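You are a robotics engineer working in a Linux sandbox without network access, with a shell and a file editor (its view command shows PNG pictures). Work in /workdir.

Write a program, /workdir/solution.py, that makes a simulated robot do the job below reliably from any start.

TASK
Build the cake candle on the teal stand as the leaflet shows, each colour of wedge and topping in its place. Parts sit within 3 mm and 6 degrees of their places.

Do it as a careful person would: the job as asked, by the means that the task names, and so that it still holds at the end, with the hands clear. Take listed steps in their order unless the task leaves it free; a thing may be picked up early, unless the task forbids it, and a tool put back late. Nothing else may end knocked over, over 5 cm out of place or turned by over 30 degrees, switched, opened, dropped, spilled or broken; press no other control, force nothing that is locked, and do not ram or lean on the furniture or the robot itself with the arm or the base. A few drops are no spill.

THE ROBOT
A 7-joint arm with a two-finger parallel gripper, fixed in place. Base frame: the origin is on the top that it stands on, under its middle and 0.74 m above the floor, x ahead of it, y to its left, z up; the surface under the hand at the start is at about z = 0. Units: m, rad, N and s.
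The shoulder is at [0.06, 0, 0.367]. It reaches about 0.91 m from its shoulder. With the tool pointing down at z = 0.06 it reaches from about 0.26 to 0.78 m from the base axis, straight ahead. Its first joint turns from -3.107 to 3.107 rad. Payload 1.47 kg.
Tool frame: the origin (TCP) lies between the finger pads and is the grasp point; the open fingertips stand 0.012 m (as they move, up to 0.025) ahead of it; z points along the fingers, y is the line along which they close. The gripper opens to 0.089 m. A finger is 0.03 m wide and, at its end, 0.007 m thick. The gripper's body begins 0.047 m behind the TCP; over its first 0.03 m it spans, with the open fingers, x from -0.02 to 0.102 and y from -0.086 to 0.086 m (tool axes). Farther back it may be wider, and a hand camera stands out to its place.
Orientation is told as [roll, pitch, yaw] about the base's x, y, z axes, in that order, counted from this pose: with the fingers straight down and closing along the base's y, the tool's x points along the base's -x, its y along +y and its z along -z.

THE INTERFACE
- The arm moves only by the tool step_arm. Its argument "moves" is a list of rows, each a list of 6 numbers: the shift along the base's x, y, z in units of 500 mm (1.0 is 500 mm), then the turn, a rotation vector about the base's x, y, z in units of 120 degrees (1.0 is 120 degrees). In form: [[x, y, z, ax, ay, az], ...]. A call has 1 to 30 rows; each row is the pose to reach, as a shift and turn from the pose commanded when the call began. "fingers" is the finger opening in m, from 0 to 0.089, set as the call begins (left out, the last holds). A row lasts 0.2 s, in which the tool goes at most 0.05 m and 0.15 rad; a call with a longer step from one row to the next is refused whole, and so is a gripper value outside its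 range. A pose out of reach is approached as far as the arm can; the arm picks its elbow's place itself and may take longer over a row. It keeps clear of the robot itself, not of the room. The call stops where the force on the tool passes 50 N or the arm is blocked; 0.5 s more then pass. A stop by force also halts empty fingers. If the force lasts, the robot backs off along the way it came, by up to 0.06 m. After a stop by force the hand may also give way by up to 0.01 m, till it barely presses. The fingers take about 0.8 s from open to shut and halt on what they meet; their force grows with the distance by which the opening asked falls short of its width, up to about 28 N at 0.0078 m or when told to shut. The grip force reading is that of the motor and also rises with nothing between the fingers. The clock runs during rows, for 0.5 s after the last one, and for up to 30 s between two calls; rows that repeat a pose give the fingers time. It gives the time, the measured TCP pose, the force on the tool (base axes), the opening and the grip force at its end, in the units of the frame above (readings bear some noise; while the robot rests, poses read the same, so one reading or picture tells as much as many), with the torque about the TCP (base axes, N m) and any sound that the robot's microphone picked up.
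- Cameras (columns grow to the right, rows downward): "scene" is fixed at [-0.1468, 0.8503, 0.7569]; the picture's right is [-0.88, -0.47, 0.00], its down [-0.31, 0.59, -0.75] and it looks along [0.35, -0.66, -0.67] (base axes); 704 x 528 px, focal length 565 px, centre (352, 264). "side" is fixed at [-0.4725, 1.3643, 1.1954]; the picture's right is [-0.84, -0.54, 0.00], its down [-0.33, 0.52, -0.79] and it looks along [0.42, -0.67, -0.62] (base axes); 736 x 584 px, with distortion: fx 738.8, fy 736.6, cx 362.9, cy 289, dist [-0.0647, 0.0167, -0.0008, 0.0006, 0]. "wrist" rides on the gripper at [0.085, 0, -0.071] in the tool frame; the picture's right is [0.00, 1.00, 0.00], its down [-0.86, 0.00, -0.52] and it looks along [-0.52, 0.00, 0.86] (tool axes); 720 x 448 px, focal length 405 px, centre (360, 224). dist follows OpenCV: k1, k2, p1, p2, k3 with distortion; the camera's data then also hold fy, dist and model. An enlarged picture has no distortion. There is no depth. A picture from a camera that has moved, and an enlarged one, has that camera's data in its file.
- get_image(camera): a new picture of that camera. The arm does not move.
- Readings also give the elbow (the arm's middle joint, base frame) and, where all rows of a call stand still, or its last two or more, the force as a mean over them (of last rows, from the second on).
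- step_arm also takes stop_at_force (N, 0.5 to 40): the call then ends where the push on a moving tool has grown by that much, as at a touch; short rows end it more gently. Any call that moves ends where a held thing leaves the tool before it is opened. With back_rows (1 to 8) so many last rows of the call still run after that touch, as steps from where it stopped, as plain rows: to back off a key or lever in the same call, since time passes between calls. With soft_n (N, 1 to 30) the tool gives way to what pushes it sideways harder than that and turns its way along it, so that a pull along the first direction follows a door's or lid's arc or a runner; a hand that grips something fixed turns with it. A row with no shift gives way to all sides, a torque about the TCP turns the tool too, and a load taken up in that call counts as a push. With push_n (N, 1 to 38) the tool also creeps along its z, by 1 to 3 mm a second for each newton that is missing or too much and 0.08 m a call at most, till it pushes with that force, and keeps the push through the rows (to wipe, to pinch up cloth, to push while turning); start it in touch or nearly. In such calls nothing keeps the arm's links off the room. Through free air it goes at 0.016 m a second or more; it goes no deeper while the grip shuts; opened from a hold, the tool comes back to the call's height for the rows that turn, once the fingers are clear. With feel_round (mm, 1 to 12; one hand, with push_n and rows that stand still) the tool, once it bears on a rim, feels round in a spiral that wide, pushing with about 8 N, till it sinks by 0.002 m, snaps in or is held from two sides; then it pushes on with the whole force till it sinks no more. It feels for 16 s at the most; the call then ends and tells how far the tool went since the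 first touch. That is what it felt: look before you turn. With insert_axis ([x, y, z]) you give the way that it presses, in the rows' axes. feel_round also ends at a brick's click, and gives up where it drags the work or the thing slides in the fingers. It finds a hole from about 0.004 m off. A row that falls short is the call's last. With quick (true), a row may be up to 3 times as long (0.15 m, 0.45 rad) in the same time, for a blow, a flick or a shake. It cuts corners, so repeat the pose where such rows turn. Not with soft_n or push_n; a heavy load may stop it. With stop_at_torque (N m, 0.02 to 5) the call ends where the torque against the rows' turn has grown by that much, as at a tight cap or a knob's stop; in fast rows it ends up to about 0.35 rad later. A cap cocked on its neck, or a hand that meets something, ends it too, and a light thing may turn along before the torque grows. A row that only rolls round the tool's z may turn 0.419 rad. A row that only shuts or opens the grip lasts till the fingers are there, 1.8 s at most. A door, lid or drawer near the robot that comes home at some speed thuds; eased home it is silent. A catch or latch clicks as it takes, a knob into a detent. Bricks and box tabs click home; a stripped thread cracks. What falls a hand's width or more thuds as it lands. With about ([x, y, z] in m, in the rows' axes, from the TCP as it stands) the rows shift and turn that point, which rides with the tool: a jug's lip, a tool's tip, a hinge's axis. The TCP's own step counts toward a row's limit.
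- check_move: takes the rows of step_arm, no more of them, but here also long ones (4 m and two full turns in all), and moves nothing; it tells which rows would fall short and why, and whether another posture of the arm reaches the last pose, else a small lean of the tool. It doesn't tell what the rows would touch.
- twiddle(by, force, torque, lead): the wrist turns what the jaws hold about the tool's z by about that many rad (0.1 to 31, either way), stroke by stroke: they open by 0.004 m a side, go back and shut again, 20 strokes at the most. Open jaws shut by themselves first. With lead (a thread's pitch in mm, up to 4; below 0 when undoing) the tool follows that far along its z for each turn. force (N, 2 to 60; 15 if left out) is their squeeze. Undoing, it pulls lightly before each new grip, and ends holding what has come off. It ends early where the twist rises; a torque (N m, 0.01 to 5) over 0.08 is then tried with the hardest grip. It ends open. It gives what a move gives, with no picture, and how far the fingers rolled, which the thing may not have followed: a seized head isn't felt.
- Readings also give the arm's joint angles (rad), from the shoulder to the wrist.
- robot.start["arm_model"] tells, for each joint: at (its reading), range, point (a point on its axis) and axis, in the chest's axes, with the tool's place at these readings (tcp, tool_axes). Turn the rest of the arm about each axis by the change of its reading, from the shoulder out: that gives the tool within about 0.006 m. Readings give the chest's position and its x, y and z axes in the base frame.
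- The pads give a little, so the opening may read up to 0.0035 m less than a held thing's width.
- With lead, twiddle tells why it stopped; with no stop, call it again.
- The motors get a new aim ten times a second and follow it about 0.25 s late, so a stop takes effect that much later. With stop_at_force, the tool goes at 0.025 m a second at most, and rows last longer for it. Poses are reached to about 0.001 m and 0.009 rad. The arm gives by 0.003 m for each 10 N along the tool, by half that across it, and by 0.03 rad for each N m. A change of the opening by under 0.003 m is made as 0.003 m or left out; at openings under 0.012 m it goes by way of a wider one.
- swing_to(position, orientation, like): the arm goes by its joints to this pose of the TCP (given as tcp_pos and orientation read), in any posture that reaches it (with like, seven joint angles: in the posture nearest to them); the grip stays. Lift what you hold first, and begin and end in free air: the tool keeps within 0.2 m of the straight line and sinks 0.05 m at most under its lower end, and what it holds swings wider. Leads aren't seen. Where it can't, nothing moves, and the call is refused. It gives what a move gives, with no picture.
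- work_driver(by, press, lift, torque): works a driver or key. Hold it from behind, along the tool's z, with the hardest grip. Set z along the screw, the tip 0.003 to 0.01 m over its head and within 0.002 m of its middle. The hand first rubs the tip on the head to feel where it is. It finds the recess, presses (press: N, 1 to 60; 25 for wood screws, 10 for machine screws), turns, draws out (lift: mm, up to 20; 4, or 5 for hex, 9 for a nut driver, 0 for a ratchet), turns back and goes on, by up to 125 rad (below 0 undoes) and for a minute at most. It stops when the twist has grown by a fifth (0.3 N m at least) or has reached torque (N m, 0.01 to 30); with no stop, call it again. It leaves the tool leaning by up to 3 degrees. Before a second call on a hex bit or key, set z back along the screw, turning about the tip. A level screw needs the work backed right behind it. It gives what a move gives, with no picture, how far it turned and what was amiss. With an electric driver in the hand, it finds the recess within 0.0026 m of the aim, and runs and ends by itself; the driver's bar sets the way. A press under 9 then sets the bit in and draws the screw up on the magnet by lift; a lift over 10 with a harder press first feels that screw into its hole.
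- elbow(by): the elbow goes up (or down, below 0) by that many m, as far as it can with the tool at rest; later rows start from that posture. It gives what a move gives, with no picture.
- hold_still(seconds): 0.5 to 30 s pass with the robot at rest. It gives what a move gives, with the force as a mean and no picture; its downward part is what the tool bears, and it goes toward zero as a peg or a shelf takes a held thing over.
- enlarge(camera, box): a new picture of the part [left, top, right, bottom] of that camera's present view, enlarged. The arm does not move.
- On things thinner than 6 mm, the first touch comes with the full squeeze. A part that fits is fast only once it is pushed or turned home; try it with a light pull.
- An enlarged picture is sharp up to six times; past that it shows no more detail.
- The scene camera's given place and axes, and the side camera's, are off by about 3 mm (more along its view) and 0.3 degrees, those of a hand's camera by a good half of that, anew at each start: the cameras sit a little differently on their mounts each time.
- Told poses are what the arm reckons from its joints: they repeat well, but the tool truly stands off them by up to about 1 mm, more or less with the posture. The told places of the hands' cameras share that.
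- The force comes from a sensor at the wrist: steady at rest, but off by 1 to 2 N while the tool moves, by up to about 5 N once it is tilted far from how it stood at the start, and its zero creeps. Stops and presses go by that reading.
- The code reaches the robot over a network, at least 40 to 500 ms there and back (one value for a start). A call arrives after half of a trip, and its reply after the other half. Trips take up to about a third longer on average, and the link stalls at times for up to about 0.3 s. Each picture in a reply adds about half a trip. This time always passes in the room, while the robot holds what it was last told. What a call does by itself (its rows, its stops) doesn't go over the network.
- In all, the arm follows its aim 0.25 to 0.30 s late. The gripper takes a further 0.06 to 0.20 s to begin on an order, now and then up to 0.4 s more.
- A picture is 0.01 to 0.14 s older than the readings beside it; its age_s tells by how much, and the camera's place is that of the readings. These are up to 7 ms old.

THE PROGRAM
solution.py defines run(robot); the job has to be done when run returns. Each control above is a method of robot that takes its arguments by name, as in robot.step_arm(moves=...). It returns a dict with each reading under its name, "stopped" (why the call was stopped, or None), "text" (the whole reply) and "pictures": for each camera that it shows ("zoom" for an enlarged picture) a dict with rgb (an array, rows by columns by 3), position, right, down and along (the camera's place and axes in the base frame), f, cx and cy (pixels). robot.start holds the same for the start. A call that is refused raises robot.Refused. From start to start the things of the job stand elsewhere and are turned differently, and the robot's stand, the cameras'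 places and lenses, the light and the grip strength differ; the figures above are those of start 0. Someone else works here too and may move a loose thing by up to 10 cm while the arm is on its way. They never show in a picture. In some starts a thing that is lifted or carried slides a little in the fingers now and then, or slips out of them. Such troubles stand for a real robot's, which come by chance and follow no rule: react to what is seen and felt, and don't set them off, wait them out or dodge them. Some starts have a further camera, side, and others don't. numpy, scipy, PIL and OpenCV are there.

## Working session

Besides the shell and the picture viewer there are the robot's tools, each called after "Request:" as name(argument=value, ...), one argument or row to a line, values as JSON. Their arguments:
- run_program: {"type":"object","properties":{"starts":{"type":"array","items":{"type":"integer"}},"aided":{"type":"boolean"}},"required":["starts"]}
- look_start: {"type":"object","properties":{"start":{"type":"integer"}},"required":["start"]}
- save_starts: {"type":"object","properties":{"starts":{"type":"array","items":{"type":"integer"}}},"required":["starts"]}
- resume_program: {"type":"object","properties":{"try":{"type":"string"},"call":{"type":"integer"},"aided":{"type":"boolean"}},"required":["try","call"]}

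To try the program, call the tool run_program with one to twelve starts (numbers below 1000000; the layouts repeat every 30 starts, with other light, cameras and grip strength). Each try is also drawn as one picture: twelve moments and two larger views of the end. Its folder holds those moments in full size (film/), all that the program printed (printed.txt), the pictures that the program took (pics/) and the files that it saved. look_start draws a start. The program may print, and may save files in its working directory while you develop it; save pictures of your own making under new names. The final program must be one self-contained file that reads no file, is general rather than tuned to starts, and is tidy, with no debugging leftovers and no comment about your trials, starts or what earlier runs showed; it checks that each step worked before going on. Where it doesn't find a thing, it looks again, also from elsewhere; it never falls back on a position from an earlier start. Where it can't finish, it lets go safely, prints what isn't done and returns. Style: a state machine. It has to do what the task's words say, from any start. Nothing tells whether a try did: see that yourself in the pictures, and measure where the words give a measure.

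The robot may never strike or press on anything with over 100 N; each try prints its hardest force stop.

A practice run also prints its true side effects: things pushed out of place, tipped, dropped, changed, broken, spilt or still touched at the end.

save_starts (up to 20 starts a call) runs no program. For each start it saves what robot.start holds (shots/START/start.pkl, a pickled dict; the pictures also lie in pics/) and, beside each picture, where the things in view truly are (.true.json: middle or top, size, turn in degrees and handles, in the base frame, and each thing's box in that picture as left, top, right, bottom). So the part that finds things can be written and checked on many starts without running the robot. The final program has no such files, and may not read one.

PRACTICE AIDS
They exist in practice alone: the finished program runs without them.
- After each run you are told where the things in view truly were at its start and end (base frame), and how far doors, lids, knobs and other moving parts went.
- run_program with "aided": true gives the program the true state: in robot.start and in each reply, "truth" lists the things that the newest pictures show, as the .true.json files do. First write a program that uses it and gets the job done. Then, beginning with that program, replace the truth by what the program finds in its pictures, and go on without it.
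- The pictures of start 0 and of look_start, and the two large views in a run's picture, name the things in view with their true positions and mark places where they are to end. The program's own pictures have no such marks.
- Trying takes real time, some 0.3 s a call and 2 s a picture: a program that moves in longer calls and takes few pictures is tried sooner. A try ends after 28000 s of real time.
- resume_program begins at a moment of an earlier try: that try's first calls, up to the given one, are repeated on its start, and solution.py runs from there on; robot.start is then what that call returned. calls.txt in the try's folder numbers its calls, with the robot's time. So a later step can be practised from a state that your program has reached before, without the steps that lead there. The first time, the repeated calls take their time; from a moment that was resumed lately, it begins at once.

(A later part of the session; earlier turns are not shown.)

```bash
cd /workdir; cat src/m3_view.py src/m4_find.py
```

```text
# ---------------------------------------------------------------- pictures

# Each colour is a line from lit to shaded in (log R/G, log G/B, log G), counted
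# from the colour of the table in the same picture, with its spread about that line.
SHADES = {
    "wood": (0.030, [(-0.03, -0.06, 0.3), (0, 0, 0), (0.05, 0.12, -0.5), (0.08, 0.17, -1.2),
                     (0, 0, -1.2), (0, 0, 0)]),
    "rack": (0.025, [(0.06, 0.02, 0.15), (0.15, 0.19, -0.55), (0.2, 0.24, -1.1)]),
    "white": (0.035, [(-0.14, -0.3, 0.5), (-0.09, -0.19, 0.2), (-0.04, -0.11, -0.4),
                      (-0.11, -0.25, -0.6), (-0.11, -0.25, 0.1)]),
    "black": (0.055, [(-0.15, -0.33, -0.8), (-0.08, -0.2, -1.6), (0, -0.15, -3)]),
    "brown": (0.040, [(-0.02, -0.28, -0.3), (0.2, -0.12, -1.15), (0.27, -0.02, -1.7)]),
    "pink": (0.060, [(0.2, -0.42, 0.2), (0.42, -0.5, -0.3), (0.45, -0.3, -0.9)]),
    "yellow": (0.045, [(-0.03, 0.22, 0.35), (0.03, 0.66, 0.1), (0.09, 0.75, -0.6)]),
    "red": (0.120, [(0.75, -0.15, -0.8), (1.25, -0.3, -1.5), (1.0, 0, -2.3)]),
    "blue": (0.070, [(-0.12, -0.62, -0.5), (-0.28, -0.88, -0.9), (-0.15, -0.65, -1.8)]),
    "purple": (0.050, [(0.02, -0.6, 0.1), (0.12, -0.73, -0.3), (0.16, -0.62, -1.1)]),
    "teal": (0.045, [(-0.25, -0.28, 0.5), (-0.32, -0.26, 0.1), (-0.34, -0.2, -1.0)]),
}
COLOURS = list(SHADES) + ["other"]
SHADE_LOW = np.array([-0.8, -1.3, -3.0])
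SHADE_STEP = np.array([0.0125, 0.0125, 0.1])
SHADE_CELLS = np.array([192, 192, 40])


@functools.cache
def colour_table():
    """The number of the nearest colour for each cell of the colour space."""
    scale = np.array([1, 0.75, 0.2], np.float32)
    cells = (np.indices(SHADE_CELLS).reshape(3, -1).T + 0.5) * SHADE_STEP + SHADE_LOW
    cells = cells.astype(np.float32) * scale
    least = np.full(len(cells), 5.0, np.float32)
    table = np.full(len(cells), COLOURS.index("other"), np.uint8)
    for number, (spread, line) in enumerate(SHADES.values()):
        for start, end in itertools.pairwise(np.array(line, np.float32) * scale):
            share = np.clip((cells - start) @ (end - start) / norm(end - start) ** 2, 0, 1)
            distance = norm(cells - start - share[:, None] * (end - start)) / spread
            table[distance < least] = number
            least = np.minimum(least, distance)
    return table.reshape(SHADE_CELLS)


def label_colours(rgb):
    """The number of the colour of each pixel."""
    smooth = cv2.GaussianBlur(rgb.astype(np.float32), (0, 0), 0.8)
    red, green, blue = np.moveaxis(np.log(smooth + 4), 2, 0)
    shades = np.dstack([red - green, green - blue, green])
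    some = shades[::4, ::4].reshape(-1, 3)
    wooden = np.all((some > (0.03, 0.2, 4.0)) & (some < (0.3, 0.58, 5.5)), 1)
    shades -= np.median(some[wooden], 0) if wooden.sum() > 200 else (0.15, 0.32, 5.0)
    clipped = smooth[..., 0] > 247
    shades[clipped, 0] = np.maximum(shades[clipped, 0], np.minimum(shades[clipped, 1] / 2, 0))
    cell = np.clip(((shades - SHADE_LOW) / SHADE_STEP).astype(int), 0, SHADE_CELLS - 1)
    return colour_table()[cell[..., 0], cell[..., 1], cell[..., 2]]


class View:
    """A picture of the wrist camera, with the colour of each pixel."""

    def __init__(self, picture, mount, tool, opening):
        self.tool, self.fingers = tool, fingers_at(tool, opening)
        axes = np.array([picture[name] for name in ("right", "down", "along")]).T
        self.told = pose(picture["position"], turn(turn_vector(axes)))
        self.camera = self.told @ mount
        self.focal = picture["f"]
        self.centre = np.array([picture["cx"], picture["cy"]]) - 0.5
        self.rgb = np.ascontiguousarray(picture["rgb"])
        self.size = np.array(self.rgb.shape[1::-1])
        self.labels = label_colours(self.rgb)
        self.shielded = self.paint(self.fingers, 3) | self.paint(links_at(tool, opening), 6)

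    @property
    def eye(self):
        return self.camera[:3, 3]

    def mask(self, *colours):
        return np.isin(self.labels, [COLOURS.index(c) for c in colours]).astype(np.uint8)

    def depth(self, points):
        return np.maximum((points - self.eye) @ self.camera[:3, 2], 5 * MM)

    def project(self, points):
        across = (points - self.eye) @ self.camera[:3, :2]
        return self.centre + self.focal * across / self.depth(points)[..., None]

    def on_level(self, pixels, height):
        """Where the rays through pixels meet a level."""
        rays = (pixels - self.centre) / self.focal @ self.camera[:3, :2].T + self.camera[:3, 2]
        return self.eye + rays * (height - self.eye[2]) / np.minimum(rays[..., 2:], -0.05)

    def pick(self, image, pixels):
        cell = np.clip(np.rint(pixels), 0, self.size - 1).astype(int)
        return image[cell[..., 1], cell[..., 0]]

    def frames(self, pixels, border=3):
        return np.all((pixels > border) & (pixels < self.size - 1 - border), -1)

    def shows(self, pixels):
        """Whether pixels are in the picture and not on the hand."""
        return self.frames(pixels) & (self.pick(self.shielded, pixels) == 0)

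    def hides(self, things, points):
        return screened(self.eye, things, points)

    def polygon(self, corners):
        """The corners that bound a convex piece in the picture, in order, and their pixels."""
        pixels = self.project(corners)
        order = cv2.convexHull(pixels.astype(np.float32), returnPoints=False)[:, 0]
        return corners[order], pixels[order]

    def outline(self, frame, pieces, count):
        """Points along the joint outline of convex pieces, their pixels and outward normals."""
        polygons = [self.polygon(place(frame, piece)) for piece in pieces]
        sides = [np.roll(pixels, -1, 0) - pixels for _, pixels in polygons]
        normals = [unit(side[:, ::-1] * (1, -1)) for side in sides]
        step = max(sum(norm(side).sum() for side in sides) / count, 1.0)
        found = []
        for k, (corners, _) in enumerate(polygons):
            ends = np.r_[0, np.cumsum(norm(sides[k]))]
            along = np.interp(np.arange(step / 2, ends[-1], step), ends, np.arange(len(ends)))
            side = along.astype(int)
            points = corners[side] + (along - side)[:, None] * (
                np.roll(corners, -1, 0) - corners)[side]
            pixels = self.project(points)
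            free = np.ones(len(points), bool)
            for other, (_, bounds) in enumerate(polygons):
                if other != k:
                    free &= (pixels @ normals[other].T
                             - np.sum(bounds * normals[other], 1)).max(1) > 0.7
            found.append((points[free], pixels[free], normals[k][side][free]))
        return [np.concatenate(column) for column in zip(*found)]

    def paint(self, things, margin):
        """A mask of the pixels that the things cover."""
        image = np.zeros(self.labels.shape, np.uint8)
        for thing in things:
            for solid in thing.kind.solids:
                pixels = self.polygon(place(thing.frame, solid))[1]
                cv2.fillConvexPoly(image, np.clip(pixels, -3e4, 3e4).round().astype(np.int32), 1)
        return cv2.dilate(image, np.ones((2 * margin + 1,) * 2))


# ---------------------------------------------------------------- fitting shapes to pictures

ARM_ERROR = 0.7 * MM        # how far two views may disagree
SHAPE_ERROR = 0.3 * MM      # how far an outline may lie from its model's
# How many degrees a part may pitch, roll and spin between the pads.
LOOSENESS = {"wedge": (3.5, 0.3, 0.5), "candle": (2.5, 0.3, 0.5), "topping": (1, 2, 2),
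             "flower": (2, 0.3, 8)}


def match(kind, frame, views, others=(), shifts=np.zeros((1, 3)), slack=1.5 * MM):
    """For each shift of a frame and each view: the share of the outline that is in sight,
    and how much more of the kind's colour lies just inside it than just outside."""
    middle = place(frame, kind.middle)
    sights, scores = np.zeros((2, len(shifts), len(views)))
    for k, view in enumerate(views):
        gap = max(slack * view.focal / view.depth(middle), 1.5)
        moves = (view.project(middle + shifts) - view.project(middle))[:, None]
        shares = []
        for pieces, side in ((kind.painted, -1), (kind.solids, 1)):
            points, pixels, normals = view.outline(frame, pieces, 60)
            samples = pixels + side * gap * normals + moves
            seen = view.shows(samples) & ~view.hides(others, points)
            if side > 0:
                alike = [other for other in others if other.kind.colour == kind.colour]
                seen &= ~view.hides(alike, view.on_level(pixels + gap * normals, 0))
            coloured = view.pick(view.labels, samples) == COLOURS.index(kind.colour)
            shares.append((coloured & seen).sum(1) / (seen.sum(1) + 1))
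            if side < 0:
                sights[:, k] = seen.sum(1) / max(len(points), 1)
        scores[:, k] = shares[0] - shares[1]
    return sights, scores


def agreement(sights, scores):
    """One score for all views, which is lower where little was in sight."""
    return np.sum(sights * scores, -1) / np.maximum(sights.sum(-1) + 0.05, 0.7)


def best_match(kind, frames, views, others, shifts, **options):
    """The shifted frame that agrees best with the views, and its score."""
    scores = np.array([agreement(*match(kind, frame, views, others, shifts, **options))
                       for frame in frames])
    best = np.argmax(scores.max(1))
    plateau = scores[best] > scores[best].max() - 0.02
    return shifted(frames[best], shifts[plateau].mean(0)), scores[best].max()


def features(thing, view):
    """Where a thing should show edges: points, their pixels, the edges' normals in the
    picture, and which of them are on its outline."""
    kind, rotation = thing.kind, thing.frame[:3, :3]
    found = [view.outline(thing.frame, kind.painted, 160)]
    if (view.eye - thing.middle) @ rotation[:, 2] > 0:
        found += [view.outline(thing.frame, [hole], 20) for hole in kind.holes]
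    if kind.lines is not None and view.depth(thing.middle) < 0.2:
        points = place(thing.frame, kind.lines[:, 0])
        facing = np.sum(unit(view.eye - points) * (kind.lines[:, 2] @ rotation.T), 1) > 0.25
        pixels = view.project(points)
        along = unit(view.project(points + MM * kind.lines[:, 1] @ rotation.T) - pixels)
        found.append((points[facing], pixels[facing], along[facing, ::-1] * (1, -1)))
    points, pixels, normals = (np.concatenate(column) for column in zip(*found))
    return points, pixels, normals, np.arange(len(points)) < len(found[0][0])


def edges(thing, view, others, reach):
    """Colour edges near a thing's features: the points, how many pixels each moves across
    its edge for a shift in space and for a swelling, how far off the edge is and how clear."""
    points, pixels, normals, outer = features(thing, view)
    seen = view.frames(pixels, 6) if thing in view.fingers else view.shows(pixels)
    seen &= ~view.hides(others, points)
    if seen.sum() < 8:
        return np.zeros((0, 3)), np.zeros((0, 3)), np.zeros(0), np.zeros(0), np.zeros(0)
    points, pixels, normals, outer = points[seen], pixels[seen], normals[seen], outer[seen]
    offsets = span(reach + 1.5, 0.5)
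    samples = pixels[:, None] + offsets[:, None] * normals[:, None]
    beside = normals[:, None, ::-1] * (1, -1)
    profile = sum(cv2.remap(view.rgb, (samples + k * beside).astype(np.float32), None,
                            cv2.INTER_LINEAR).astype(float) for k in (-1, 0, 1)) / 3
    change = profile[:, 4:] - profile[:, :-4]
    contrast = norm(change - 0.6 * change.mean(2, keepdims=True))
    offsets = offsets[2:-2]
    peaks = (contrast[:, 1:-1] >= contrast[:, :-2]) & (contrast[:, 1:-1] > contrast[:, 2:])
    merit = peaks * np.sqrt(contrast[:, 1:-1]) * np.exp(-0.5 * (offsets[1:-1] / reach) ** 2)
    rows, peak = np.arange(len(points)), merit.argmax(1) + 1
    before, top, after = (contrast[rows, peak + k] for k in (-1, 0, 1))
    offset = offsets[peak] + 0.25 * np.clip(
        (after - before) / np.maximum(2 * top - before - after, 1e-6), -1, 1)
    clear = np.clip((top - 4) / 12, 0, 1) * (merit.max(1) > 0)
    outward = np.sum(normals * (pixels - view.centre), 1, keepdims=True)
    slopes = np.hstack([view.focal * normals, -outward]) @ view.camera[:3, :3].T
    depth = view.depth(points)
    return points, slopes / depth[:, None], outer * view.focal / depth, offset, clear


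def robust_step(slopes, offsets, weights, so_far):
    """Least squares that heeds outliers little, for unknowns of unit spread."""
    step, trust = np.zeros(len(so_far)), weights
    for spread in (1.5, 1.0, 0.7, 0.7):
        trust = weights / (1 + ((offsets - slopes @ step) / spread) ** 2)
        weighted = slopes.T * trust
        step = np.linalg.solve(weighted @ slopes + np.eye(len(step)), weighted @ offsets - so_far)
    return step, trust


def freedom(shifts=(), turns=()):
    """The motions a fit may make, each as long as it is likely."""
    return np.array([np.r_[s, 0, 0, 0] for s in shifts] + [np.r_[0, 0, 0, t] for t in turns]).T


def refine(things, views, others, motions):
    """Moves things as one body onto the edges in the views, above all the first; tells what
    share of their features found an edge."""
    starts, centre = [thing.frame for thing in things], things[0].middle
    amounts = np.zeros(motions.shape[1])
    for reach in (4, 3, 2.5, 2.5):
        found, errors = [], []
        for view, thing in itertools.product(views, things):
            points, slopes, swells, offsets, clear = edges(
                thing, view, [t for t in (*others, *things) if t is not thing], reach)
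            found.append((np.hstack([slopes, np.cross(points - things[0].middle, slopes)]),
                          offsets, clear))
            errors.append(np.c_[ARM_ERROR * (view is not views[0]) * slopes, SHAPE_ERROR * swells])
        slopes, offsets, clear = (np.concatenate(column) for column in zip(*found))
        step, trust = robust_step(np.hstack([slopes @ motions, block_diag(*errors)]), offsets,
                                  0.3 * clear, np.r_[amounts, np.zeros(4 * len(errors))])
        amounts += step[:len(amounts)]
        for thing, start in zip(things, starts):
            thing.frame = twist(start, centre, motions @ amounts)
    return trust.sum() / 0.3 / max(len(trust), 30)


def refine_best(things, views, others, motions, starts):
    """Like refine, but begun after each of several motions; keeps the fit that comes out best."""
    fits = []
    for start in starts:
        copies = [Thing(t.kind, twist(t.frame, things[0].middle, start)) for t in things]
        quality = refine(copies, views, others, motions)
        fits.append((quality - 15 * norm(start[:3]) - 0.04 * start[3:].any(), quality, copies))
    _, quality, copies = max(fits, key=lambda fit: fit[0])
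    for thing, copy in zip(things, copies):
        thing.frame = copy.frame
    return quality


def fit_held(part, view):
    """Finds how a part has slid and turned between the pads; tells how well it then fits."""
< truncated lines 291-305 >
... sits on the hand, from the outline of the fingers in the views."""
    spreads = np.array([1.5] * 3 + [2] * 3) * MM
    amounts = np.zeros(6)
    for reach in (10, 6, 4, 3, 2):
        blocks = []
        for view, finger in ((view, finger) for view in views for finger in view.fingers):
            points, slopes, _, offsets, clear = edges(finger, view, (), reach)
            clear *= place(np.linalg.inv(finger.frame), points)[:, 2] > -0.03
            moved = np.hstack([slopes @ view.told[:3, :3],
                               np.cross(points - view.eye, slopes) @ view.told[:3, :3]])
            blocks.append((-moved * spreads, offsets, 0.1 * clear))
        amounts += robust_step(*(np.concatenate(column) for column in zip(*blocks)), amounts)[0]
        mount = twist(np.eye(4), np.zeros(3), amounts * spreads)
        for view in views:
            view.camera = view.told @ mount
    return mount


# ---------------------------------------------------------------- finding things

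ON_TABLE = freedom((5 * MM * EX, 5 * MM * EY), (0.1 * EZ,))
UNEVEN = freedom((MM * EZ,), (0.12 * EX, 0.12 * EY))
BARE = ("wood", "rack")
BASE_AXIS = np.array([0.06, 0, 0])
REACH = 0.93


def square(reach, step):
    return grid(span(reach, step), span(reach, step), [0])


def colour_share(views, points, colours):
    """In how many views each point has one of the colours, and in how many it is in sight."""
    hits = sights = 0
    for view in views:
        pixels = view.project(points)
        shown = view.shows(pixels)
        hits, sights = hits + shown * view.pick(view.mask(*colours), pixels), sights + shown
    return hits.astype(int), sights


def best_views(views, point, count=4):
    showing = [view for view in views if view.shows(view.project(point))]
    return sorted(showing, key=lambda view: norm(view.eye - point))[:count]


def spots(kind, views, known, base):
    """Middles of patches of a kind's colour and about its size, on the table or on a base,
    apart from known things."""
    painted = np.vstack(kind.painted)
    height, half = painted[:, 2].mean(), np.ptp(painted[:, :2], axis=0).min() / 2
    if base:
        height, known = height + base.deck, [t for t in known if t.kind.colour == kind.colour]
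    found = []
    for view in views:
        mask = view.mask(kind.colour) & ~view.paint(known, 1)
        contours = cv2.findContours(mask, cv2.RETR_EXTERNAL, cv2.CHAIN_APPROX_SIMPLE)[0]
        cv2.drawContours(mask, contours, -1, 1, -1)
        inner = cv2.GaussianBlur(cv2.distanceTransform(mask, cv2.DIST_L2, 5), (0, 0), 1.5)
        rows, columns = np.nonzero((inner >= cv2.dilate(inner, np.ones((9, 9)))) & (inner > 1.5))
        points = view.on_level(np.c_[columns, rows], height)
        size = (inner[rows, columns] + 1) * view.depth(points) / view.focal / half
        within = base.covers(points, 8 * MM) if base else norm(points - BASE_AXIS) < REACH
        found += [(abs(s - 1), p) for s, p in zip(size[within], points[within]) if 0.4 < s < 1.5]
    kept = []
    for _, point in sorted(found, key=lambda entry: entry[0]):
        if all(norm(point - other) > 0.7 * half for other in kept):
            kept.append(point)
    return kept


def base_under(things, point):
    """The highest of the things on which something at a point may lie; None for the table."""
    return max((t for t in things if t.deck and t.deck < point[2] and t.covers(point, 3 * MM)),
               key=lambda thing: thing.deck, default=None)


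def rest_frames(kind, spot, base):
    """The ways a thing may stand or lie at a spot, on the table or on a base."""
    yaws = np.arange(0, 360 / kind.turns, 10) * DEG if kind.turns else [0]
    rotations = [turn(yaw * EZ) for yaw in yaws]
    if kind.family == "topping":
        rotations += [turn(yaw * EZ) @ turn(rest) for rest in kind.rests for yaw in circle(20)]
    frames = [kind.resting(spot, rotation, base.deck if base else 0) for rotation in rotations]
    for socket in base.sockets if base and kind.waist else ():
        if norm((socket - spot)[:2]) < 22 * MM:
            frames = [kind.nested(socket, np.eye(3)), *frames] + [
                kind.nested(socket, turn(yaw * EZ) @ turn(tilt))
                for tilt in tilts(47, 70, 95, 120) for yaw in circle(12)] + [
                kind.nested(socket, turn(180 * DEG * EY))]
    return frames


def beside(things, spot):
    """The things that are near enough to a spot, or high enough, to hide it."""
    return [t for t in things
            if norm((t.middle - spot)[:2]) < t.kind.radius + 3 * t.middle[2] + 0.05]


def locate(kind, spot, views, others, reach, base=None, guess=None):
    """The thing near a spot that fits the views best, above all the first; its score, and its
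    lead over the best that lies otherwise.  Without a guess, it is sought less thoroughly."""
    others = beside(others, spot)
    frames = ([] if guess is None else [guess]) + rest_frames(kind, spot, base)
    shifts = square(reach, reach / 6)
    scores = np.array([agreement(*match(kind, frame, views, others, shifts)) for frame in frames])
    favours = np.zeros(len(frames))
    favours[0] = 0.1 * (guess is not None and base is not None and tilt_of(guess) < 10 * DEG)
    tried, fits = [], []
    for k in np.argsort(-scores.max(1) - favours, kind="stable"):
        thing = Thing(kind, shifted(frames[k], shifts[scores[k] > scores[k].max() - 0.02].mean(0)))
        if not all(thing.differs(other) for other in tried):
            continue
        tried.append(Thing(kind, thing.frame))
        motions = ON_TABLE
        if base and (kind.family == "wedge" or not thing.upright):
            motions = np.hstack([ON_TABLE, UNEVEN * (0.4 if thing.upright else 1)])
        quality = refine([thing], views, others, motions)
        if base and tilt_of(thing.frame) < 3.5 * DEG and kind.family == "wedge":
            thing.frame = kind.resting(thing.middle, tipped(thing.frame[:3, :3], 0), base.deck)
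            refine([thing], views, others, ON_TABLE)
        sights, close = match(kind, thing.frame, views, others, square(1.2 * MM, 0.4 * MM), 1.1 * MM)
        fits.append(((quality + agreement(sights.max(0), close.max(0))) / 2 + favours[k], thing))
        if len(fits) == (1 if guess is None or kind.family != "topping" else 8):
            break
    merit, best = max(fits, key=lambda fit: fit[0])
    lead = min((merit - other for other, thing in fits if thing.differs(best)), default=1)
    return best, agreement(*match(kind, best.frame, views, others))[0], lead


def stands_on_table(kind, spot, views):
    """Whether there is bare table round a spot, as there isn't round a printed figure."""
    ring = spot * (1, 1, 0) + np.array([(kind.radius + 12 * MM) * heading(a) for a in circle(24)])
    hits, sights = colour_share(views, ring, BARE)
    return hits.sum() > 0.3 * sights.sum()


def find(kind, views, known, count, bases=()):
    """The likeliest few things of a kind on the table or the bases, apart from known ones."""
    found = []
    for base in (None, *bases):
        for spot in spots(kind, views, known, base):
            near = best_views(views, spot)
            if not near or not (base or stands_on_table(kind, spot, views)) or any(
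                    norm(thing.middle - spot) < kind.radius / 2 for _, thing in found):
                continue
            thing, score, _ = locate(kind, spot, near, known, max(10 * MM, kind.radius / 3), base)
            if score > 0.5 and not any(other.holds(thing.middle) for other in known):
                found.append((score - 0.15 * bool(base), thing))
    kept = []
    for _, thing in sorted(found, key=lambda entry: -entry[0]):
        if all(norm(np.cross(unit(thing.middle - views[0].eye), other.middle - thing.middle))
               > 0.6 * kind.radius for other in kept):
            kept.append(thing)
    return kept[:count]


def find_leaflet(views, stand):
    """The leaflet behind the stand: paper along its margins, bare table before its foot."""
    left, top_left, right, top_right = LEAFLET_FACE + np.array(
        [(8, 4, 8), (8, 0, 0), (-8, 4, 8), (-8, 0, 0)]) * MM
    paper = np.vstack([np.linspace(left, right, 12), np.linspace(left, top_left, 7)[1:5],
                       np.linspace(right, top_right, 7)[1:5]])
    table = np.vstack([grid(span(200, 50), [-10], [0]),
                       grid([-245, -222, 222, 245], [5, 25], [0])]) * MM

    def best(frames):
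        shares = []
        for points, colours in ((paper, ("white",)), (table, BARE)):
            hits, sights = colour_share(views, place(frames, points), colours)
            shares.append(np.where(sights > 0, hits / np.maximum(sights, 1), 0.5).mean(1))
        scores = shares[0] * shares[1]
        return frames[scores.argmax()], scores.max()

    turned = np.array([flat_pose(*stand.middle[:2], 0, yaw) for yaw in circle(90)])
    shifts = np.array([pose(s) for s in grid(span(0.14, 0.02), np.arange(0.1, 0.34, 0.012), [0])])
    frame = best((turned[:, None] @ shifts).reshape(-1, 4, 4))[0]
    frame, score = best(frame @ np.array([flat_pose(x, y, 0, yaw) for x, y, yaw in grid(
        span(0.02, 0.004), span(0.012, 0.003), span(4 * DEG, DEG))]))
    if score < 0.7:
        return None
    leaflet = Thing(LEAFLET, frame)
    for _ in range(3):
        refine([leaflet], views, (), ON_TABLE)
    return leaflet


def find_rack(views, known):
    """The wooden bar that lies among the parts, by its row of dark holes."""
    pitch, height = RACK_HOLES[1, 0] - RACK_HOLES[0, 0], RACK_HOLES[0, 2] - 2 * MM
    frames, darks = [], []
    for view in views:
        light = np.log(cv2.GaussianBlur(view.rgb[..., 1], (0, 0), 0.8).astype(np.float32) + 4)
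        dark = cv2.morphologyEx(light, cv2.MORPH_BLACKHAT, np.ones((15, 15))) > 0.3
        _, patches, sizes, pixels = cv2.connectedComponentsWithStats(dark.astype(np.uint8))
        dots = view.on_level(pixels, height)
        widths = sizes[:, 2:4] * view.depth(dots)[:, None] / view.focal
        round_ = (widths.min(1) > 4 * MM) & (widths.max(1) < 16 * MM)
        darks.append(cv2.dilate(round_[patches].astype(np.uint8), np.ones((3, 3))))
        for first, second in itertools.combinations(dots[round_], 2):
            steps = round(norm(second - first) / pitch)
            if 2 <= steps <= 5 and abs(norm(second - first) - steps * pitch) < 3 * MM:
                frames += [flat_pose(*first[:2], 0, bearing(second - first)) @ pose(-x * EX)
                           for x in RACK_HOLES[:6 - steps, 0]]
    if not frames:
        return None
    holes = place(np.array(frames), RACK_HOLES - 2 * MM * EZ)
    hits = sights = 0
    for view, dark in zip(views, darks):
        pixels = view.project(holes)
        hits += view.shows(pixels) * view.pick(dark, pixels)
        sights += view.shows(pixels)
    scores = ((hits + 0.06) / (sights + 0.3)).mean(1) * (hits > 0).mean(1)
    if scores.max() < 0.5:
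        return None
    rack = Thing(RACK, frames[scores.argmax()])
    refine([rack], best_views(views, rack.middle), known, ON_TABLE / 4)
    return rack


def rib_bearing(stand, views):
    """The direction of one of the stand's six ribs, which show as dark lines."""
    angles = circle(720)
    polar = grid(angles, np.arange(32, 68) * MM)
    points = stand.frame[:3, 3] + np.c_[polar[:, 1] * np.cos(polar[:, 0]),
                                        polar[:, 1] * np.sin(polar[:, 0]),
                                        np.full(len(polar), STAND_FLOOR + MM)]
    wave = 0
    for view in views:
        pixels = view.project(points)
        light = np.log(view.pick(view.rgb, pixels)[:, 1] + 4.0).reshape(len(angles), -1)
        whole = view.shows(pixels).reshape(len(angles), -1).all(1)
        light = np.median(light, 1)
        dark = np.maximum(ndimage.median_filter(light, 41, mode="wrap") - light, 0) * whole
        sixths = (dark.reshape(6, -1) * np.exp(6j * angles[:120])).sum(1)
        pairs = unit(np.c_[sixths.real, sixths.imag]) @ (1, 1j) * np.sqrt(
            np.minimum(abs(sixths), np.roll(abs(sixths), 3)))
        wave += pairs.sum() / view.depth(stand.middle) ** 2
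    return np.angle(wave) / 6


class Clutter:
    """The table, and the space over it that looks taken up by things outside the kit."""

    def __init__(self):
        ticks = span(0.96, 12 * MM)
        self.shape = (len(ticks), len(ticks))
        self.cells = grid(ticks, ticks, [0])
        heights = np.r_[20:140:12, 140:300:20] * MM
        self.points = self.cells[:, None] + heights[:, None] * EZ
        self.hits, self.sights = np.zeros((2, len(self.cells)))
        self.taken, self.clear = np.zeros((2, *self.points.shape[:2]), bool)
        self.bare = np.zeros((0, 3))
        self.sides = np.array([[0, 0, 1.0]])

    def over_table(self, points, margin):
        return outside(self.sides, points) < -margin

    def find_table(self, view, things):
        hits, sights = colour_share([view], self.cells, ("wood",))
        self.hits += hits
        self.sights += sights * (view.pick(view.paint(things, 2), view.project(self.cells)) == 0)
        patches, count = ndimage.label(ndimage.binary_opening(
            (self.hits > 0.6 * self.sights).reshape(self.shape), np.ones((4, 4))))
        if count:
            sizes = np.bincount(patches.ravel())
            sizes[0] = 0
            self.bare = self.cells[sizes[patches.ravel()] > 0.2 * sizes.max()]
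            self.sides = footprint(self.bare)

    def carve(self, view, low, tall):
        """Take in a view, given the known things that one can and can't see over."""
        blind = view.paint(tall, 6) | view.shielded
        strange = 1 - (view.paint(low, 5) | view.mask("wood") | blind)
        strange = cv2.dilate(cv2.morphologyEx(strange, cv2.MORPH_OPEN, np.ones((7, 7))),
                             np.ones((7, 7)))
        rows, levels = np.nonzero(~self.clear & self.over_table(self.cells, 0)[:, None])
        pixels = view.project(self.points[rows, levels])
        seen = view.frames(pixels) & (view.depth(self.points[rows, levels]) > 0.06)
        odd = view.pick(strange, pixels) > 0
        self.clear[rows, levels] = seen & ~odd & (view.pick(blind, pixels) == 0)
        rows, levels, pixels = rows[seen & odd], levels[seen & odd], pixels[seen & odd]
        self.taken[rows, levels] |= self.over_table(view.on_level(pixels, 0), 0.015)

    def foreign(self, things):
        """Points that fill the clutter, which stands on the table and not on known things."""
        filled = self.taken & ~self.clear
        filled[:, 3:] = False
        for level in range(1, filled.shape[1]):
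            filled[:, level] |= filled[:, level - 1] & ~self.clear[:, level]
        points = self.points[filled]
        points = points[self.over_table(points, 0.015)]
        for thing in things:
            points = points[outside(footprint(place(thing.frame, thing.kind.corners)), points)
                            > 15 * MM]
        return points
```

```bash
cd /workdir; cat src/m5_plan.py
```

```text
# ---------------------------------------------------------------- keeping clear

MAST = np.array([-0.1, 0.17])
ROOMY = 15 * MM
TIGHTEST = 0.3 * MM
RAISED_POSTURE = np.array([0, -0.25, 0, 2.05, 0, 1.35, 0])

# Balls that fill one finger, from the middle of its tip's inner edge, and the hand's body,
# from the TCP: places in millimetres and a radius.  The body's have a margin built in.
FINGER_BALLS = (
    (np.vstack([grid(span(12, 4), [3.7], [-4.3, -8]),
                grid([-12, 12], [3.7], np.arange(-12, -37, -4))]), 3.7),
    (grid([-3, 3], [7.3], np.arange(-15, -40, -6)), 6.5))
BODY_BALLS = (
    (np.vstack([grid([4], [-30, -10, 10, 30], [-69]), [(92, 0, -82), (62, 0, -100)],
                grid([-36], [-12, 12], [-96])]), 25),
    (grid([0], [-17, 17], [-100, -125, -150]), 41),
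    (grid([0], [0], [-175, -205, -235]), 55))


def hand_balls(openings):
    """Groups of balls that fill the hand at each opening, in the tool's frame."""
    openings = np.asarray(openings, float)[:, None, None]
    pad = openings / 2 * EY + fingertip(openings) * EZ
    knuckle = (42 * MM + 0.36 * openings) * EY - (38 * MM + 0.08 * openings) * EZ
    heel = pad + 9 * MM * EY - 42 * MM * EZ
    links = np.concatenate([heel, (2 * heel + knuckle) / 3, (heel + 2 * knuckle) / 3, knuckle,
                            knuckle - 16 * MM * EZ, knuckle - 32 * MM * EZ], 1)
    one_side = [(pad + places * MM, radius * MM) for places, radius in FINGER_BALLS]
    groups = [(np.concatenate([places, places * (1, -1, 1)], 1), radius)
              for places, radius in one_side + [(links, 13 * MM)]]
    return groups + [(places * MM, radius * MM) for places, radius in BODY_BALLS]


class Obstacles:
    """How much room the hand, the arm and a carried part have among the things."""

    def __init__(self, kinematics, things, foreign, sides, floor, shunned):
        """The hand has to stay within the sides of a footprint and over a floor."""
        self.kinematics, self.things, self.shunned = kinematics, things, shunned
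        self.sides, self.floor = sides, floor
        self.tree = KDTree(np.vstack([place(t.frame, t.kind.cloud) for t in things] + [foreign]),
                           balanced_tree=False, compact_nodes=False)

    def gaps(self, centres, radius):
        gaps = self.tree.query(centres, eps=0.02, distance_upper_bound=radius + ROOMY)[0] - radius
        lowest = centres[..., 2].min(-1) - radius - self.floor
        return np.minimum.reduce([gaps.min(-1), lowest + np.clip(lowest - MM, -MM, 3 * MM),
                                  -outside(self.sides, centres).max(-1) - radius,
                                  np.full(len(centres), ROOMY)])

    def hand_room(self, tools, openings):
        return np.min([self.gaps(tools[:, None, :3, 3] + places @ np.swapaxes(
            tools[:, :3, :3], 1, 2), radius) for places, radius in hand_balls(
                np.broadcast_to(openings, len(tools)))], 0)

    def arm_room(self, joints):
        points = self.kinematics.forward(joints)[1]
        shares = np.linspace(0, 1, 7)[:, None]
        upper, forearm = (points[:, None, k] * (1 - shares) + points[:, None, k + 2] * shares
                          for k in (1, 3))
        return np.minimum(self.gaps(np.concatenate([forearm, points[:, None, 6]], 1), 70 * MM),
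                          norm(upper[..., :2] - MAST).min(1) - 105 * MM)

    def visit(self, tools, ways, openings):
        """Room for going straight from the end of each way to its pose, at the narrow and
        the wide opening there; and the postures at the ways' ends."""
        room = self.hand_room(tools, openings[0])
        for tool in self.shunned:
            room[(norm(tools[:, :3, 3] - tool[:3, 3]) < 20 * MM)
                 & (np.sum(tools[:, :3, :3] * tool[:3, :3], (1, 2)) > 2.9)] = -1
        joints = np.zeros((len(tools), 7))
        for share in (0, 0.1, 0.25, 0.45, 0.7, 1):
            fit = np.flatnonzero(room > TIGHTEST)
            if not len(fit):
                break
            poses = shifted(tools[fit], share * ways[fit])
            room[fit] = np.minimum(room[fit], self.hand_room(poses, openings[1][fit]))
            if share in (0, 1):
                joints[fit], good = self.kinematics.solve(poses, joints[fit] if share else None)
                room[fit] = np.where(good, np.minimum(room[fit], self.arm_room(joints[fit])), -1)
        return room, joints

    def swing_is_clear(self, start, end, opening, load):
        """Whether the arm can go by its joints between two postures."""
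        steps = int(np.abs(end - start).max() / 0.03) + 5
        joints = np.linspace(start, end, steps)
        tools = self.kinematics.forward(joints)[0]
        room = np.minimum(self.hand_room(tools, opening), self.arm_room(joints))
        if load is not None:
            room = np.minimum(room, self.gaps(place(tools, load), 0))
        places = tools[:, :3, 3]
        needed = np.minimum(room[0] + 0.03 * norm(places - places[0]),
                            room[-1] + 0.03 * norm(places - places[-1])) - 3 * MM
        sinks = places[:, 2].min() < min(places[0, 2], places[-1, 2]) - 0.04
        return not sinks and np.all(room >= np.minimum(needed, 12 * MM))

    def retreats(self, joints):
        """Postures that take the hand farther and farther up and away from a posture."""
        tool = self.kinematics.forward(joints[None])[0]
        lifted, good = self.kinematics.solve(
            np.vstack([shifted(tool, height * EZ) for height in (0.05, 0.12)]), [joints] * 2)
        ways = [[], *([stop] for stop in lifted[good])]
        for share in (0.3, 0.6, 1):
            raised = joints + share * (RAISED_POSTURE - joints) * (0, 1, 1, 1, 1, 1, 0)
            ways += [[raised], [*lifted[good][-1:], raised]]
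        return ways

    def route(self, start, end, opening, load):
        """Postures by which the arm gets to a posture, rising no more than it must."""
        @functools.cache
        def clear(first, second):
            return self.swing_is_clear(np.array(first), np.array(second), opening, load)

        ways = itertools.product(enumerate(self.retreats(start)), enumerate(self.retreats(end)))
        for (_, out), (_, back) in sorted(ways, key=lambda way: way[0][0] + way[1][0]):
            legs = list(itertools.pairwise([start, *out, *back[::-1], end]))
            if all(clear(tuple(a), tuple(b)) for a, b in legs):
                return [stop for a, b in legs for stop in np.linspace(
                    a, b, int(np.max(np.abs(b - a) / (1.1, 1, 1, 1, 1.6, 1.6, 7))) + 2)[1:]]
        return None


def crowding(room):
    """The cost of working with so little room."""
    return np.where(room > TIGHTEST, (np.maximum(6 * MM - room, 0) / (3 * MM)) ** 2, np.inf)


def effort(joints, present):
    """The cost of a posture: far to go, or near the ends of the wrist's range."""
    return (0.1 * norm(joints - present) + 0.3 * np.maximum(np.abs(joints[:, 4]) - 1.2, 0)
            + 2 * np.maximum(np.abs(joints[:, 6]) - 2.6, 0))


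# ---------------------------------------------------------------- planning a transfer

PICK_HOVER = 65 * MM
RELEASE_GAP = 9 * MM


@dataclass
class Goal:
    """Where a part may rest, in the frame of a base; from how high above it is brought there,
    at what cost, and how far it drops when it is let go."""
    base: Thing
    seat: np.ndarray
    hover: float
    cost: float = 0.0
    drop: float = 0.0

    @property
    def frame(self):
        return shifted(self.base.frame @ self.seat, self.drop * EZ)


@dataclass
class Transfer:
    """How to take a part: the tool's frame in the part's, and the way out from there."""
    grasp: np.ndarray
    width: float
    opening: float
    way: np.ndarray
    goal: Goal
    cost: float


def level_axes(part):
    """Level directions through half a turn, in a part's frame."""
    return [heading(yaw_of(part.frame) + a) @ part.frame[:3, :3] for a in circle(24)[:12]]


def pinches(part):
    """Where two flat pads hold a part just as it lies: middle and axis in its frame, width
    and cost."""
    kind, up = part.kind, part.frame[2, :3]
    if kind.family == "wedge":
        found = [((0.25, 0, 30), EX, 48, 0), ((0.25, 0, 35.5), EX, 48, 0.7)]
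        for side in (1, -1):
            found.append(((2.2, -8 * side, 28), heading(119.5 * side * DEG), 57.4, 1))
        if not part.upright:
            found = [((0.25, 0, 20), EX, 48, 0), ((5, 0, 20), EZ, 40, 0)]
    elif kind.family == "flower":
        found = [((0, 0, 7), heading(a), 35, 0) for a in circle(12)[:6]]
    else:
        height, width = kind.waist or (60 if part.upright else 40, 42)
        axes = level_axes(part) if part.upright else [unit(np.cross(up, EZ))]
        if kind.name == "blueberry" and not part.upright:
            axes = [turn(a * up) @ axes[0] for a in span(75 * DEG, 15 * DEG)]
        found = [((0, 0, height), axis, width, 2 * abs(axis[2])) for axis in axes]
    return [(np.array(middle) * MM, axis, width * MM, cost)
            for middle, axis, width, cost in found if abs(axis @ up) < 0.5]


def rough_pinches(part):
    """Like pinches, but anywhere that friction holds the part, which may turn a little."""
    points, up = part.kind.cloud, part.frame[2, :3]
    found = []
    for axis in level_axes(part):
        along = points @ axis
        sides = points[along > along.max() - 0.5 * MM], points[along < along.min() + 0.5 * MM]
        first, second = (side.mean(0) for side in sides)
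        skew = np.arccos(min(unit(first - second) @ axis, 1))
        middle = (first + second) / 2
        middle += max(min((side @ up).max() for side in sides) - 10 * MM - middle @ up, 0) * up
        if skew < 22 * DEG and np.ptp(along) < 70 * MM:
            found.append((middle, axis, np.ptp(along), (skew / (12 * DEG)) ** 2))
    return found


def grasps(part, rough):
    """Ways to hold a part: tool frames in the part's frame, widths and costs."""
    depths = {"wedge": ((10, 0), (4.5, 0.6)), "candle": ((10, 0),), "flower": ((4, 0),),
              "topping": ((7.5, 0), (6, 0.2), (4.5, 0.9))}[part.kind.family]
    leans = np.array([0, 10, 20, 32, 45, 60] + rough * [5, 15, 26, 38]) * DEG
    options = [(way * lean, across * MM, depth * MM,
                cost + (lean / (30 * DEG)) ** 2 + 0.6 * (across / 6) ** 2)
               for lean in leans for way in ((1, -1) if lean else (1,))
               for across in [0, -5, 5, -10, 10] + rough * [-11.5, 11.5] for depth, cost in depths]
    lean, across, depth, costs = np.array(options).T
    cloud, found = part.kind.cloud, []
    for (middle, line, width, cost), way in itertools.product(
            pinches(part) + (rough_pinches(part) if rough else []), (1, -1)):
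        axis = way * line
        down = unit(np.cross(axis, np.cross(axis, part.frame[2, :3])))
        frames = np.tile(np.eye(4), (len(options), 1, 1))
        frames[:, :3, :3] = np.c_[np.cross(axis, down), axis, down] @ turn(lean[:, None] * EY)
        frames[:, :3, 3] = (middle - across[:, None] * frames[:, :3, 0]
                            - (fingertip(width) - depth)[:, None] * frames[:, :3, 2])
        corners = place(np.linalg.inv(frames), part.kind.corners)
        on_pad = (np.abs(corners[..., 0]) < 16 * MM) & (corners[..., 2] < fingertip(width))
        fits = ~np.any(on_pad & (np.abs(corners[..., 1]) > width / 2 + MM)
                       | (corners[..., 2] < -42 * MM), 1)
        for side in (axis, -axis) if rough else ():
            contacts = place(np.linalg.inv(frames),
                             cloud[(cloud - middle) @ side > width / 2 - 0.8 * MM])
            fits &= np.any((np.abs(contacts[..., 0]) < 10.5 * MM)
                           & (contacts[..., 2] < fingertip(width) - 3 * MM), 1)
        for roll in (0, 9, -9) if rough and not part.kind.waist else (0,):
            rolled = twist(np.eye(4), middle, np.r_[abs(roll) * 0.6 * MM * down,
                                                    roll * DEG * np.cross(axis, down)])
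            found.append((rolled @ frames[fits], np.full(fits.sum(), width),
                          costs[fits] + cost + abs(roll) / 4))
    return [np.concatenate(column) for column in zip(*found)] if found else [np.zeros(0)] * 3


def distinct(rows):
    """The first of each group of like rows, and each row's group."""
    _, firsts, groups = np.unique(np.round(rows, 4) + 0.0, axis=0, return_index=True,
                                  return_inverse=True)
    return firsts, groups.ravel()


def pick_costs(obstacles, part, tools, widths, present, rough):
    """For tool poses on a part: the cost, opening and way out of the best visit."""
    count = len(tools)
    best = (np.full(count, np.inf), np.zeros(count), np.zeros((count, 3)))
    corners = place(part.frame, part.kind.corners)
    overhangs = [t for t in obstacles.things if t.kind.family in ("stand", "robot")
                 and KDTree(t.kind.cloud[::5, :2]).query(
                     place(np.linalg.inv(t.frame), part.middle)[:2])[0] < 0.08]
    exits = [(np.tile(EZ, (count, 1)), 0)]
    if part.level < 3 * MM:
        exits.append((-tools[:, :3, 2], 0.5))
        exits += [(unit(0.5 * EZ + way * np.cross(tools[:, :3, 1], EZ)), 1)
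                  for way in (1, -1) if rough]
    for (directions, exit_cost), (gap, gap_cost) in itertools.product(exits, ((16, 0), (7, 1))):
        rows = np.flatnonzero(best[0] > exit_cost + gap_cost + 0.5)
        if not len(rows):
            continue
        ways, openings = PICK_HOVER * directions[rows], widths[rows] + gap * MM
        room, joints = obstacles.visit(tools[rows], ways, (widths[rows], openings))
        costs = exit_cost + gap_cost + crowding(room) + effort(joints, present)
        firsts, groups = distinct(ways)
        swept = corners + np.multiply.outer(ways[firsts], (0.12, 0.2, 0.3, 0.45, 0.7, 1)
                                            ).swapaxes(1, 2)[:, :, None]
        caught = np.any([t.holds(swept).any((1, 2)) for t in overhangs]
                        + [np.zeros(len(firsts), bool)], 0)
        better = (costs < best[0][rows]) & ~caught[groups]
        for column, values in zip(best, (costs, openings, ways)):
            column[rows[better]] = values[better]
    return best


def set_down_costs(obstacles, tools, hovers, widths, known):
    """The cost of visiting tool poses at goals; `known` keeps the ones worked out so far."""
    keys = [row.tobytes() for row in np.round(
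        np.c_[tools[:, :3].reshape(-1, 12), hovers, widths], 4) + 0.0]
    rows = np.array(list({key: k for k, key in enumerate(keys) if key not in known}.values()))
    if len(rows):
        room, joints = obstacles.visit(tools[rows], hovers[rows, None] * EZ,
                                       (widths[rows], widths[rows] + RELEASE_GAP))
        known.update(zip([keys[k] for k in rows], crowding(room) + effort(joints, joints)))
    return np.array([known[key] for key in keys])


def lean_costs(frames, goals):
    """For each grasp and goal: the goal's cost and that of the tool's lean there."""
    ups = np.array([goal.frame[2, :3] for goal in goals])
    leans = np.arccos(np.clip(-frames[:, :3, 2] @ ups.T, -1, 1))
    return np.where(leans < 88 * DEG, (leans / (45 * DEG)) ** 2 + [g.cost for g in goals], np.inf)


def best_goal(obstacles, grasp, width, goals):
    """The cheapest goal for a part that is already held, or None."""
    costs = lean_costs(grasp[None], goals)[0] + set_down_costs(
        obstacles, np.array([goal.frame for goal in goals]) @ grasp,
        np.array([goal.hover for goal in goals]), np.full(len(goals), width), {})
    return goals[costs.argmin()] if np.isfinite(costs).any() else None


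def plan_transfer(obstacles, part, goals, present, rough=False):
    """The cheapest way to take a part and set it down at one of the goals, or None."""
    frames, widths, costs = grasps(part, rough)
    if not len(frames) or not goals:
        return None
    goal_frames = np.array([goal.frame for goal in goals])
    hovers = np.array([goal.hover for goal in goals])
    floors = costs[:, None] + lean_costs(frames, goals)
    order = np.argsort(floors.min(1), kind="stable")[:np.isfinite(floors.min(1)).sum()]
    best, least, known = None, np.inf, {}
    for rows in (order[chunk] for chunk in chunks(len(order), 120)):
        if 1.5 * floors[rows[0]].min() + 0.8 > least:
            break
        picks, *visits = pick_costs(obstacles, part, part.frame @ frames[rows], widths[rows],
                                    present, rough)
        sums = floors[rows] + picks[:, None]
        pairs = np.argsort(sums, None)[:min(np.isfinite(sums).sum(), 3000)]
        for chunk in chunks(len(pairs), 300):
            pick, goal = np.unravel_index(pairs[chunk], sums.shape)
            if sums[pick[0], goal[0]] + 0.3 > least:
                break
            totals = sums[pick, goal] + set_down_costs(
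                obstacles, goal_frames[goal] @ frames[rows[pick]], hovers[goal],
                widths[rows[pick]], known)
            k = totals.argmin()
            if totals[k] < least:
                least = totals[k]
                best = Transfer(frames[rows[pick[k]]], widths[rows[pick[k]]],
                                *(column[pick[k]] for column in visits), goals[goal[k]], least)
    return best


def camera_tools(targets, directions, distance, rolls=12):
    """Tool poses that show each target above the fingers, from each direction."""
    tools = []
    for target, direction in itertools.product(targets, directions):
        across = unit(np.cross(direction, EX + 0.01 * EY))
        camera = pose(target + distance * direction,
                      np.c_[across, np.cross(across, direction), -direction])
        tools += [camera @ pose(rotation=turn(roll * EZ) @ turn(-7 * DEG * EX))
                  for roll in circle(rolls)]
    return np.array(tools) @ np.linalg.inv(CAMERA)


def coverage(tools, points, things):
    """For each tool pose and point: how well its camera shows the point, from 0 to 1."""
    cameras = tools @ CAMERA
    right, down, depth = np.moveaxis(place(np.linalg.inv(cameras), points), -1, 0)
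    firsts, groups = distinct(cameras[:, :3, 3])
    hidden = np.array([screened(eye, things, points) for eye in cameras[firsts, :3, 3]])
    inside = (np.abs(right) < 0.8 * depth) & (down > -0.5 * depth) & (down < 0.35 * depth)
    return (inside & ~hidden[groups]) / (1 + (np.hypot(depth, right) / 0.7) ** 6)


def leaning(lean, bearings):
    """Directions that lean so far from straight up."""
    return [np.cos(lean) * EZ + np.sin(lean) * heading(b) for b in bearings]
```

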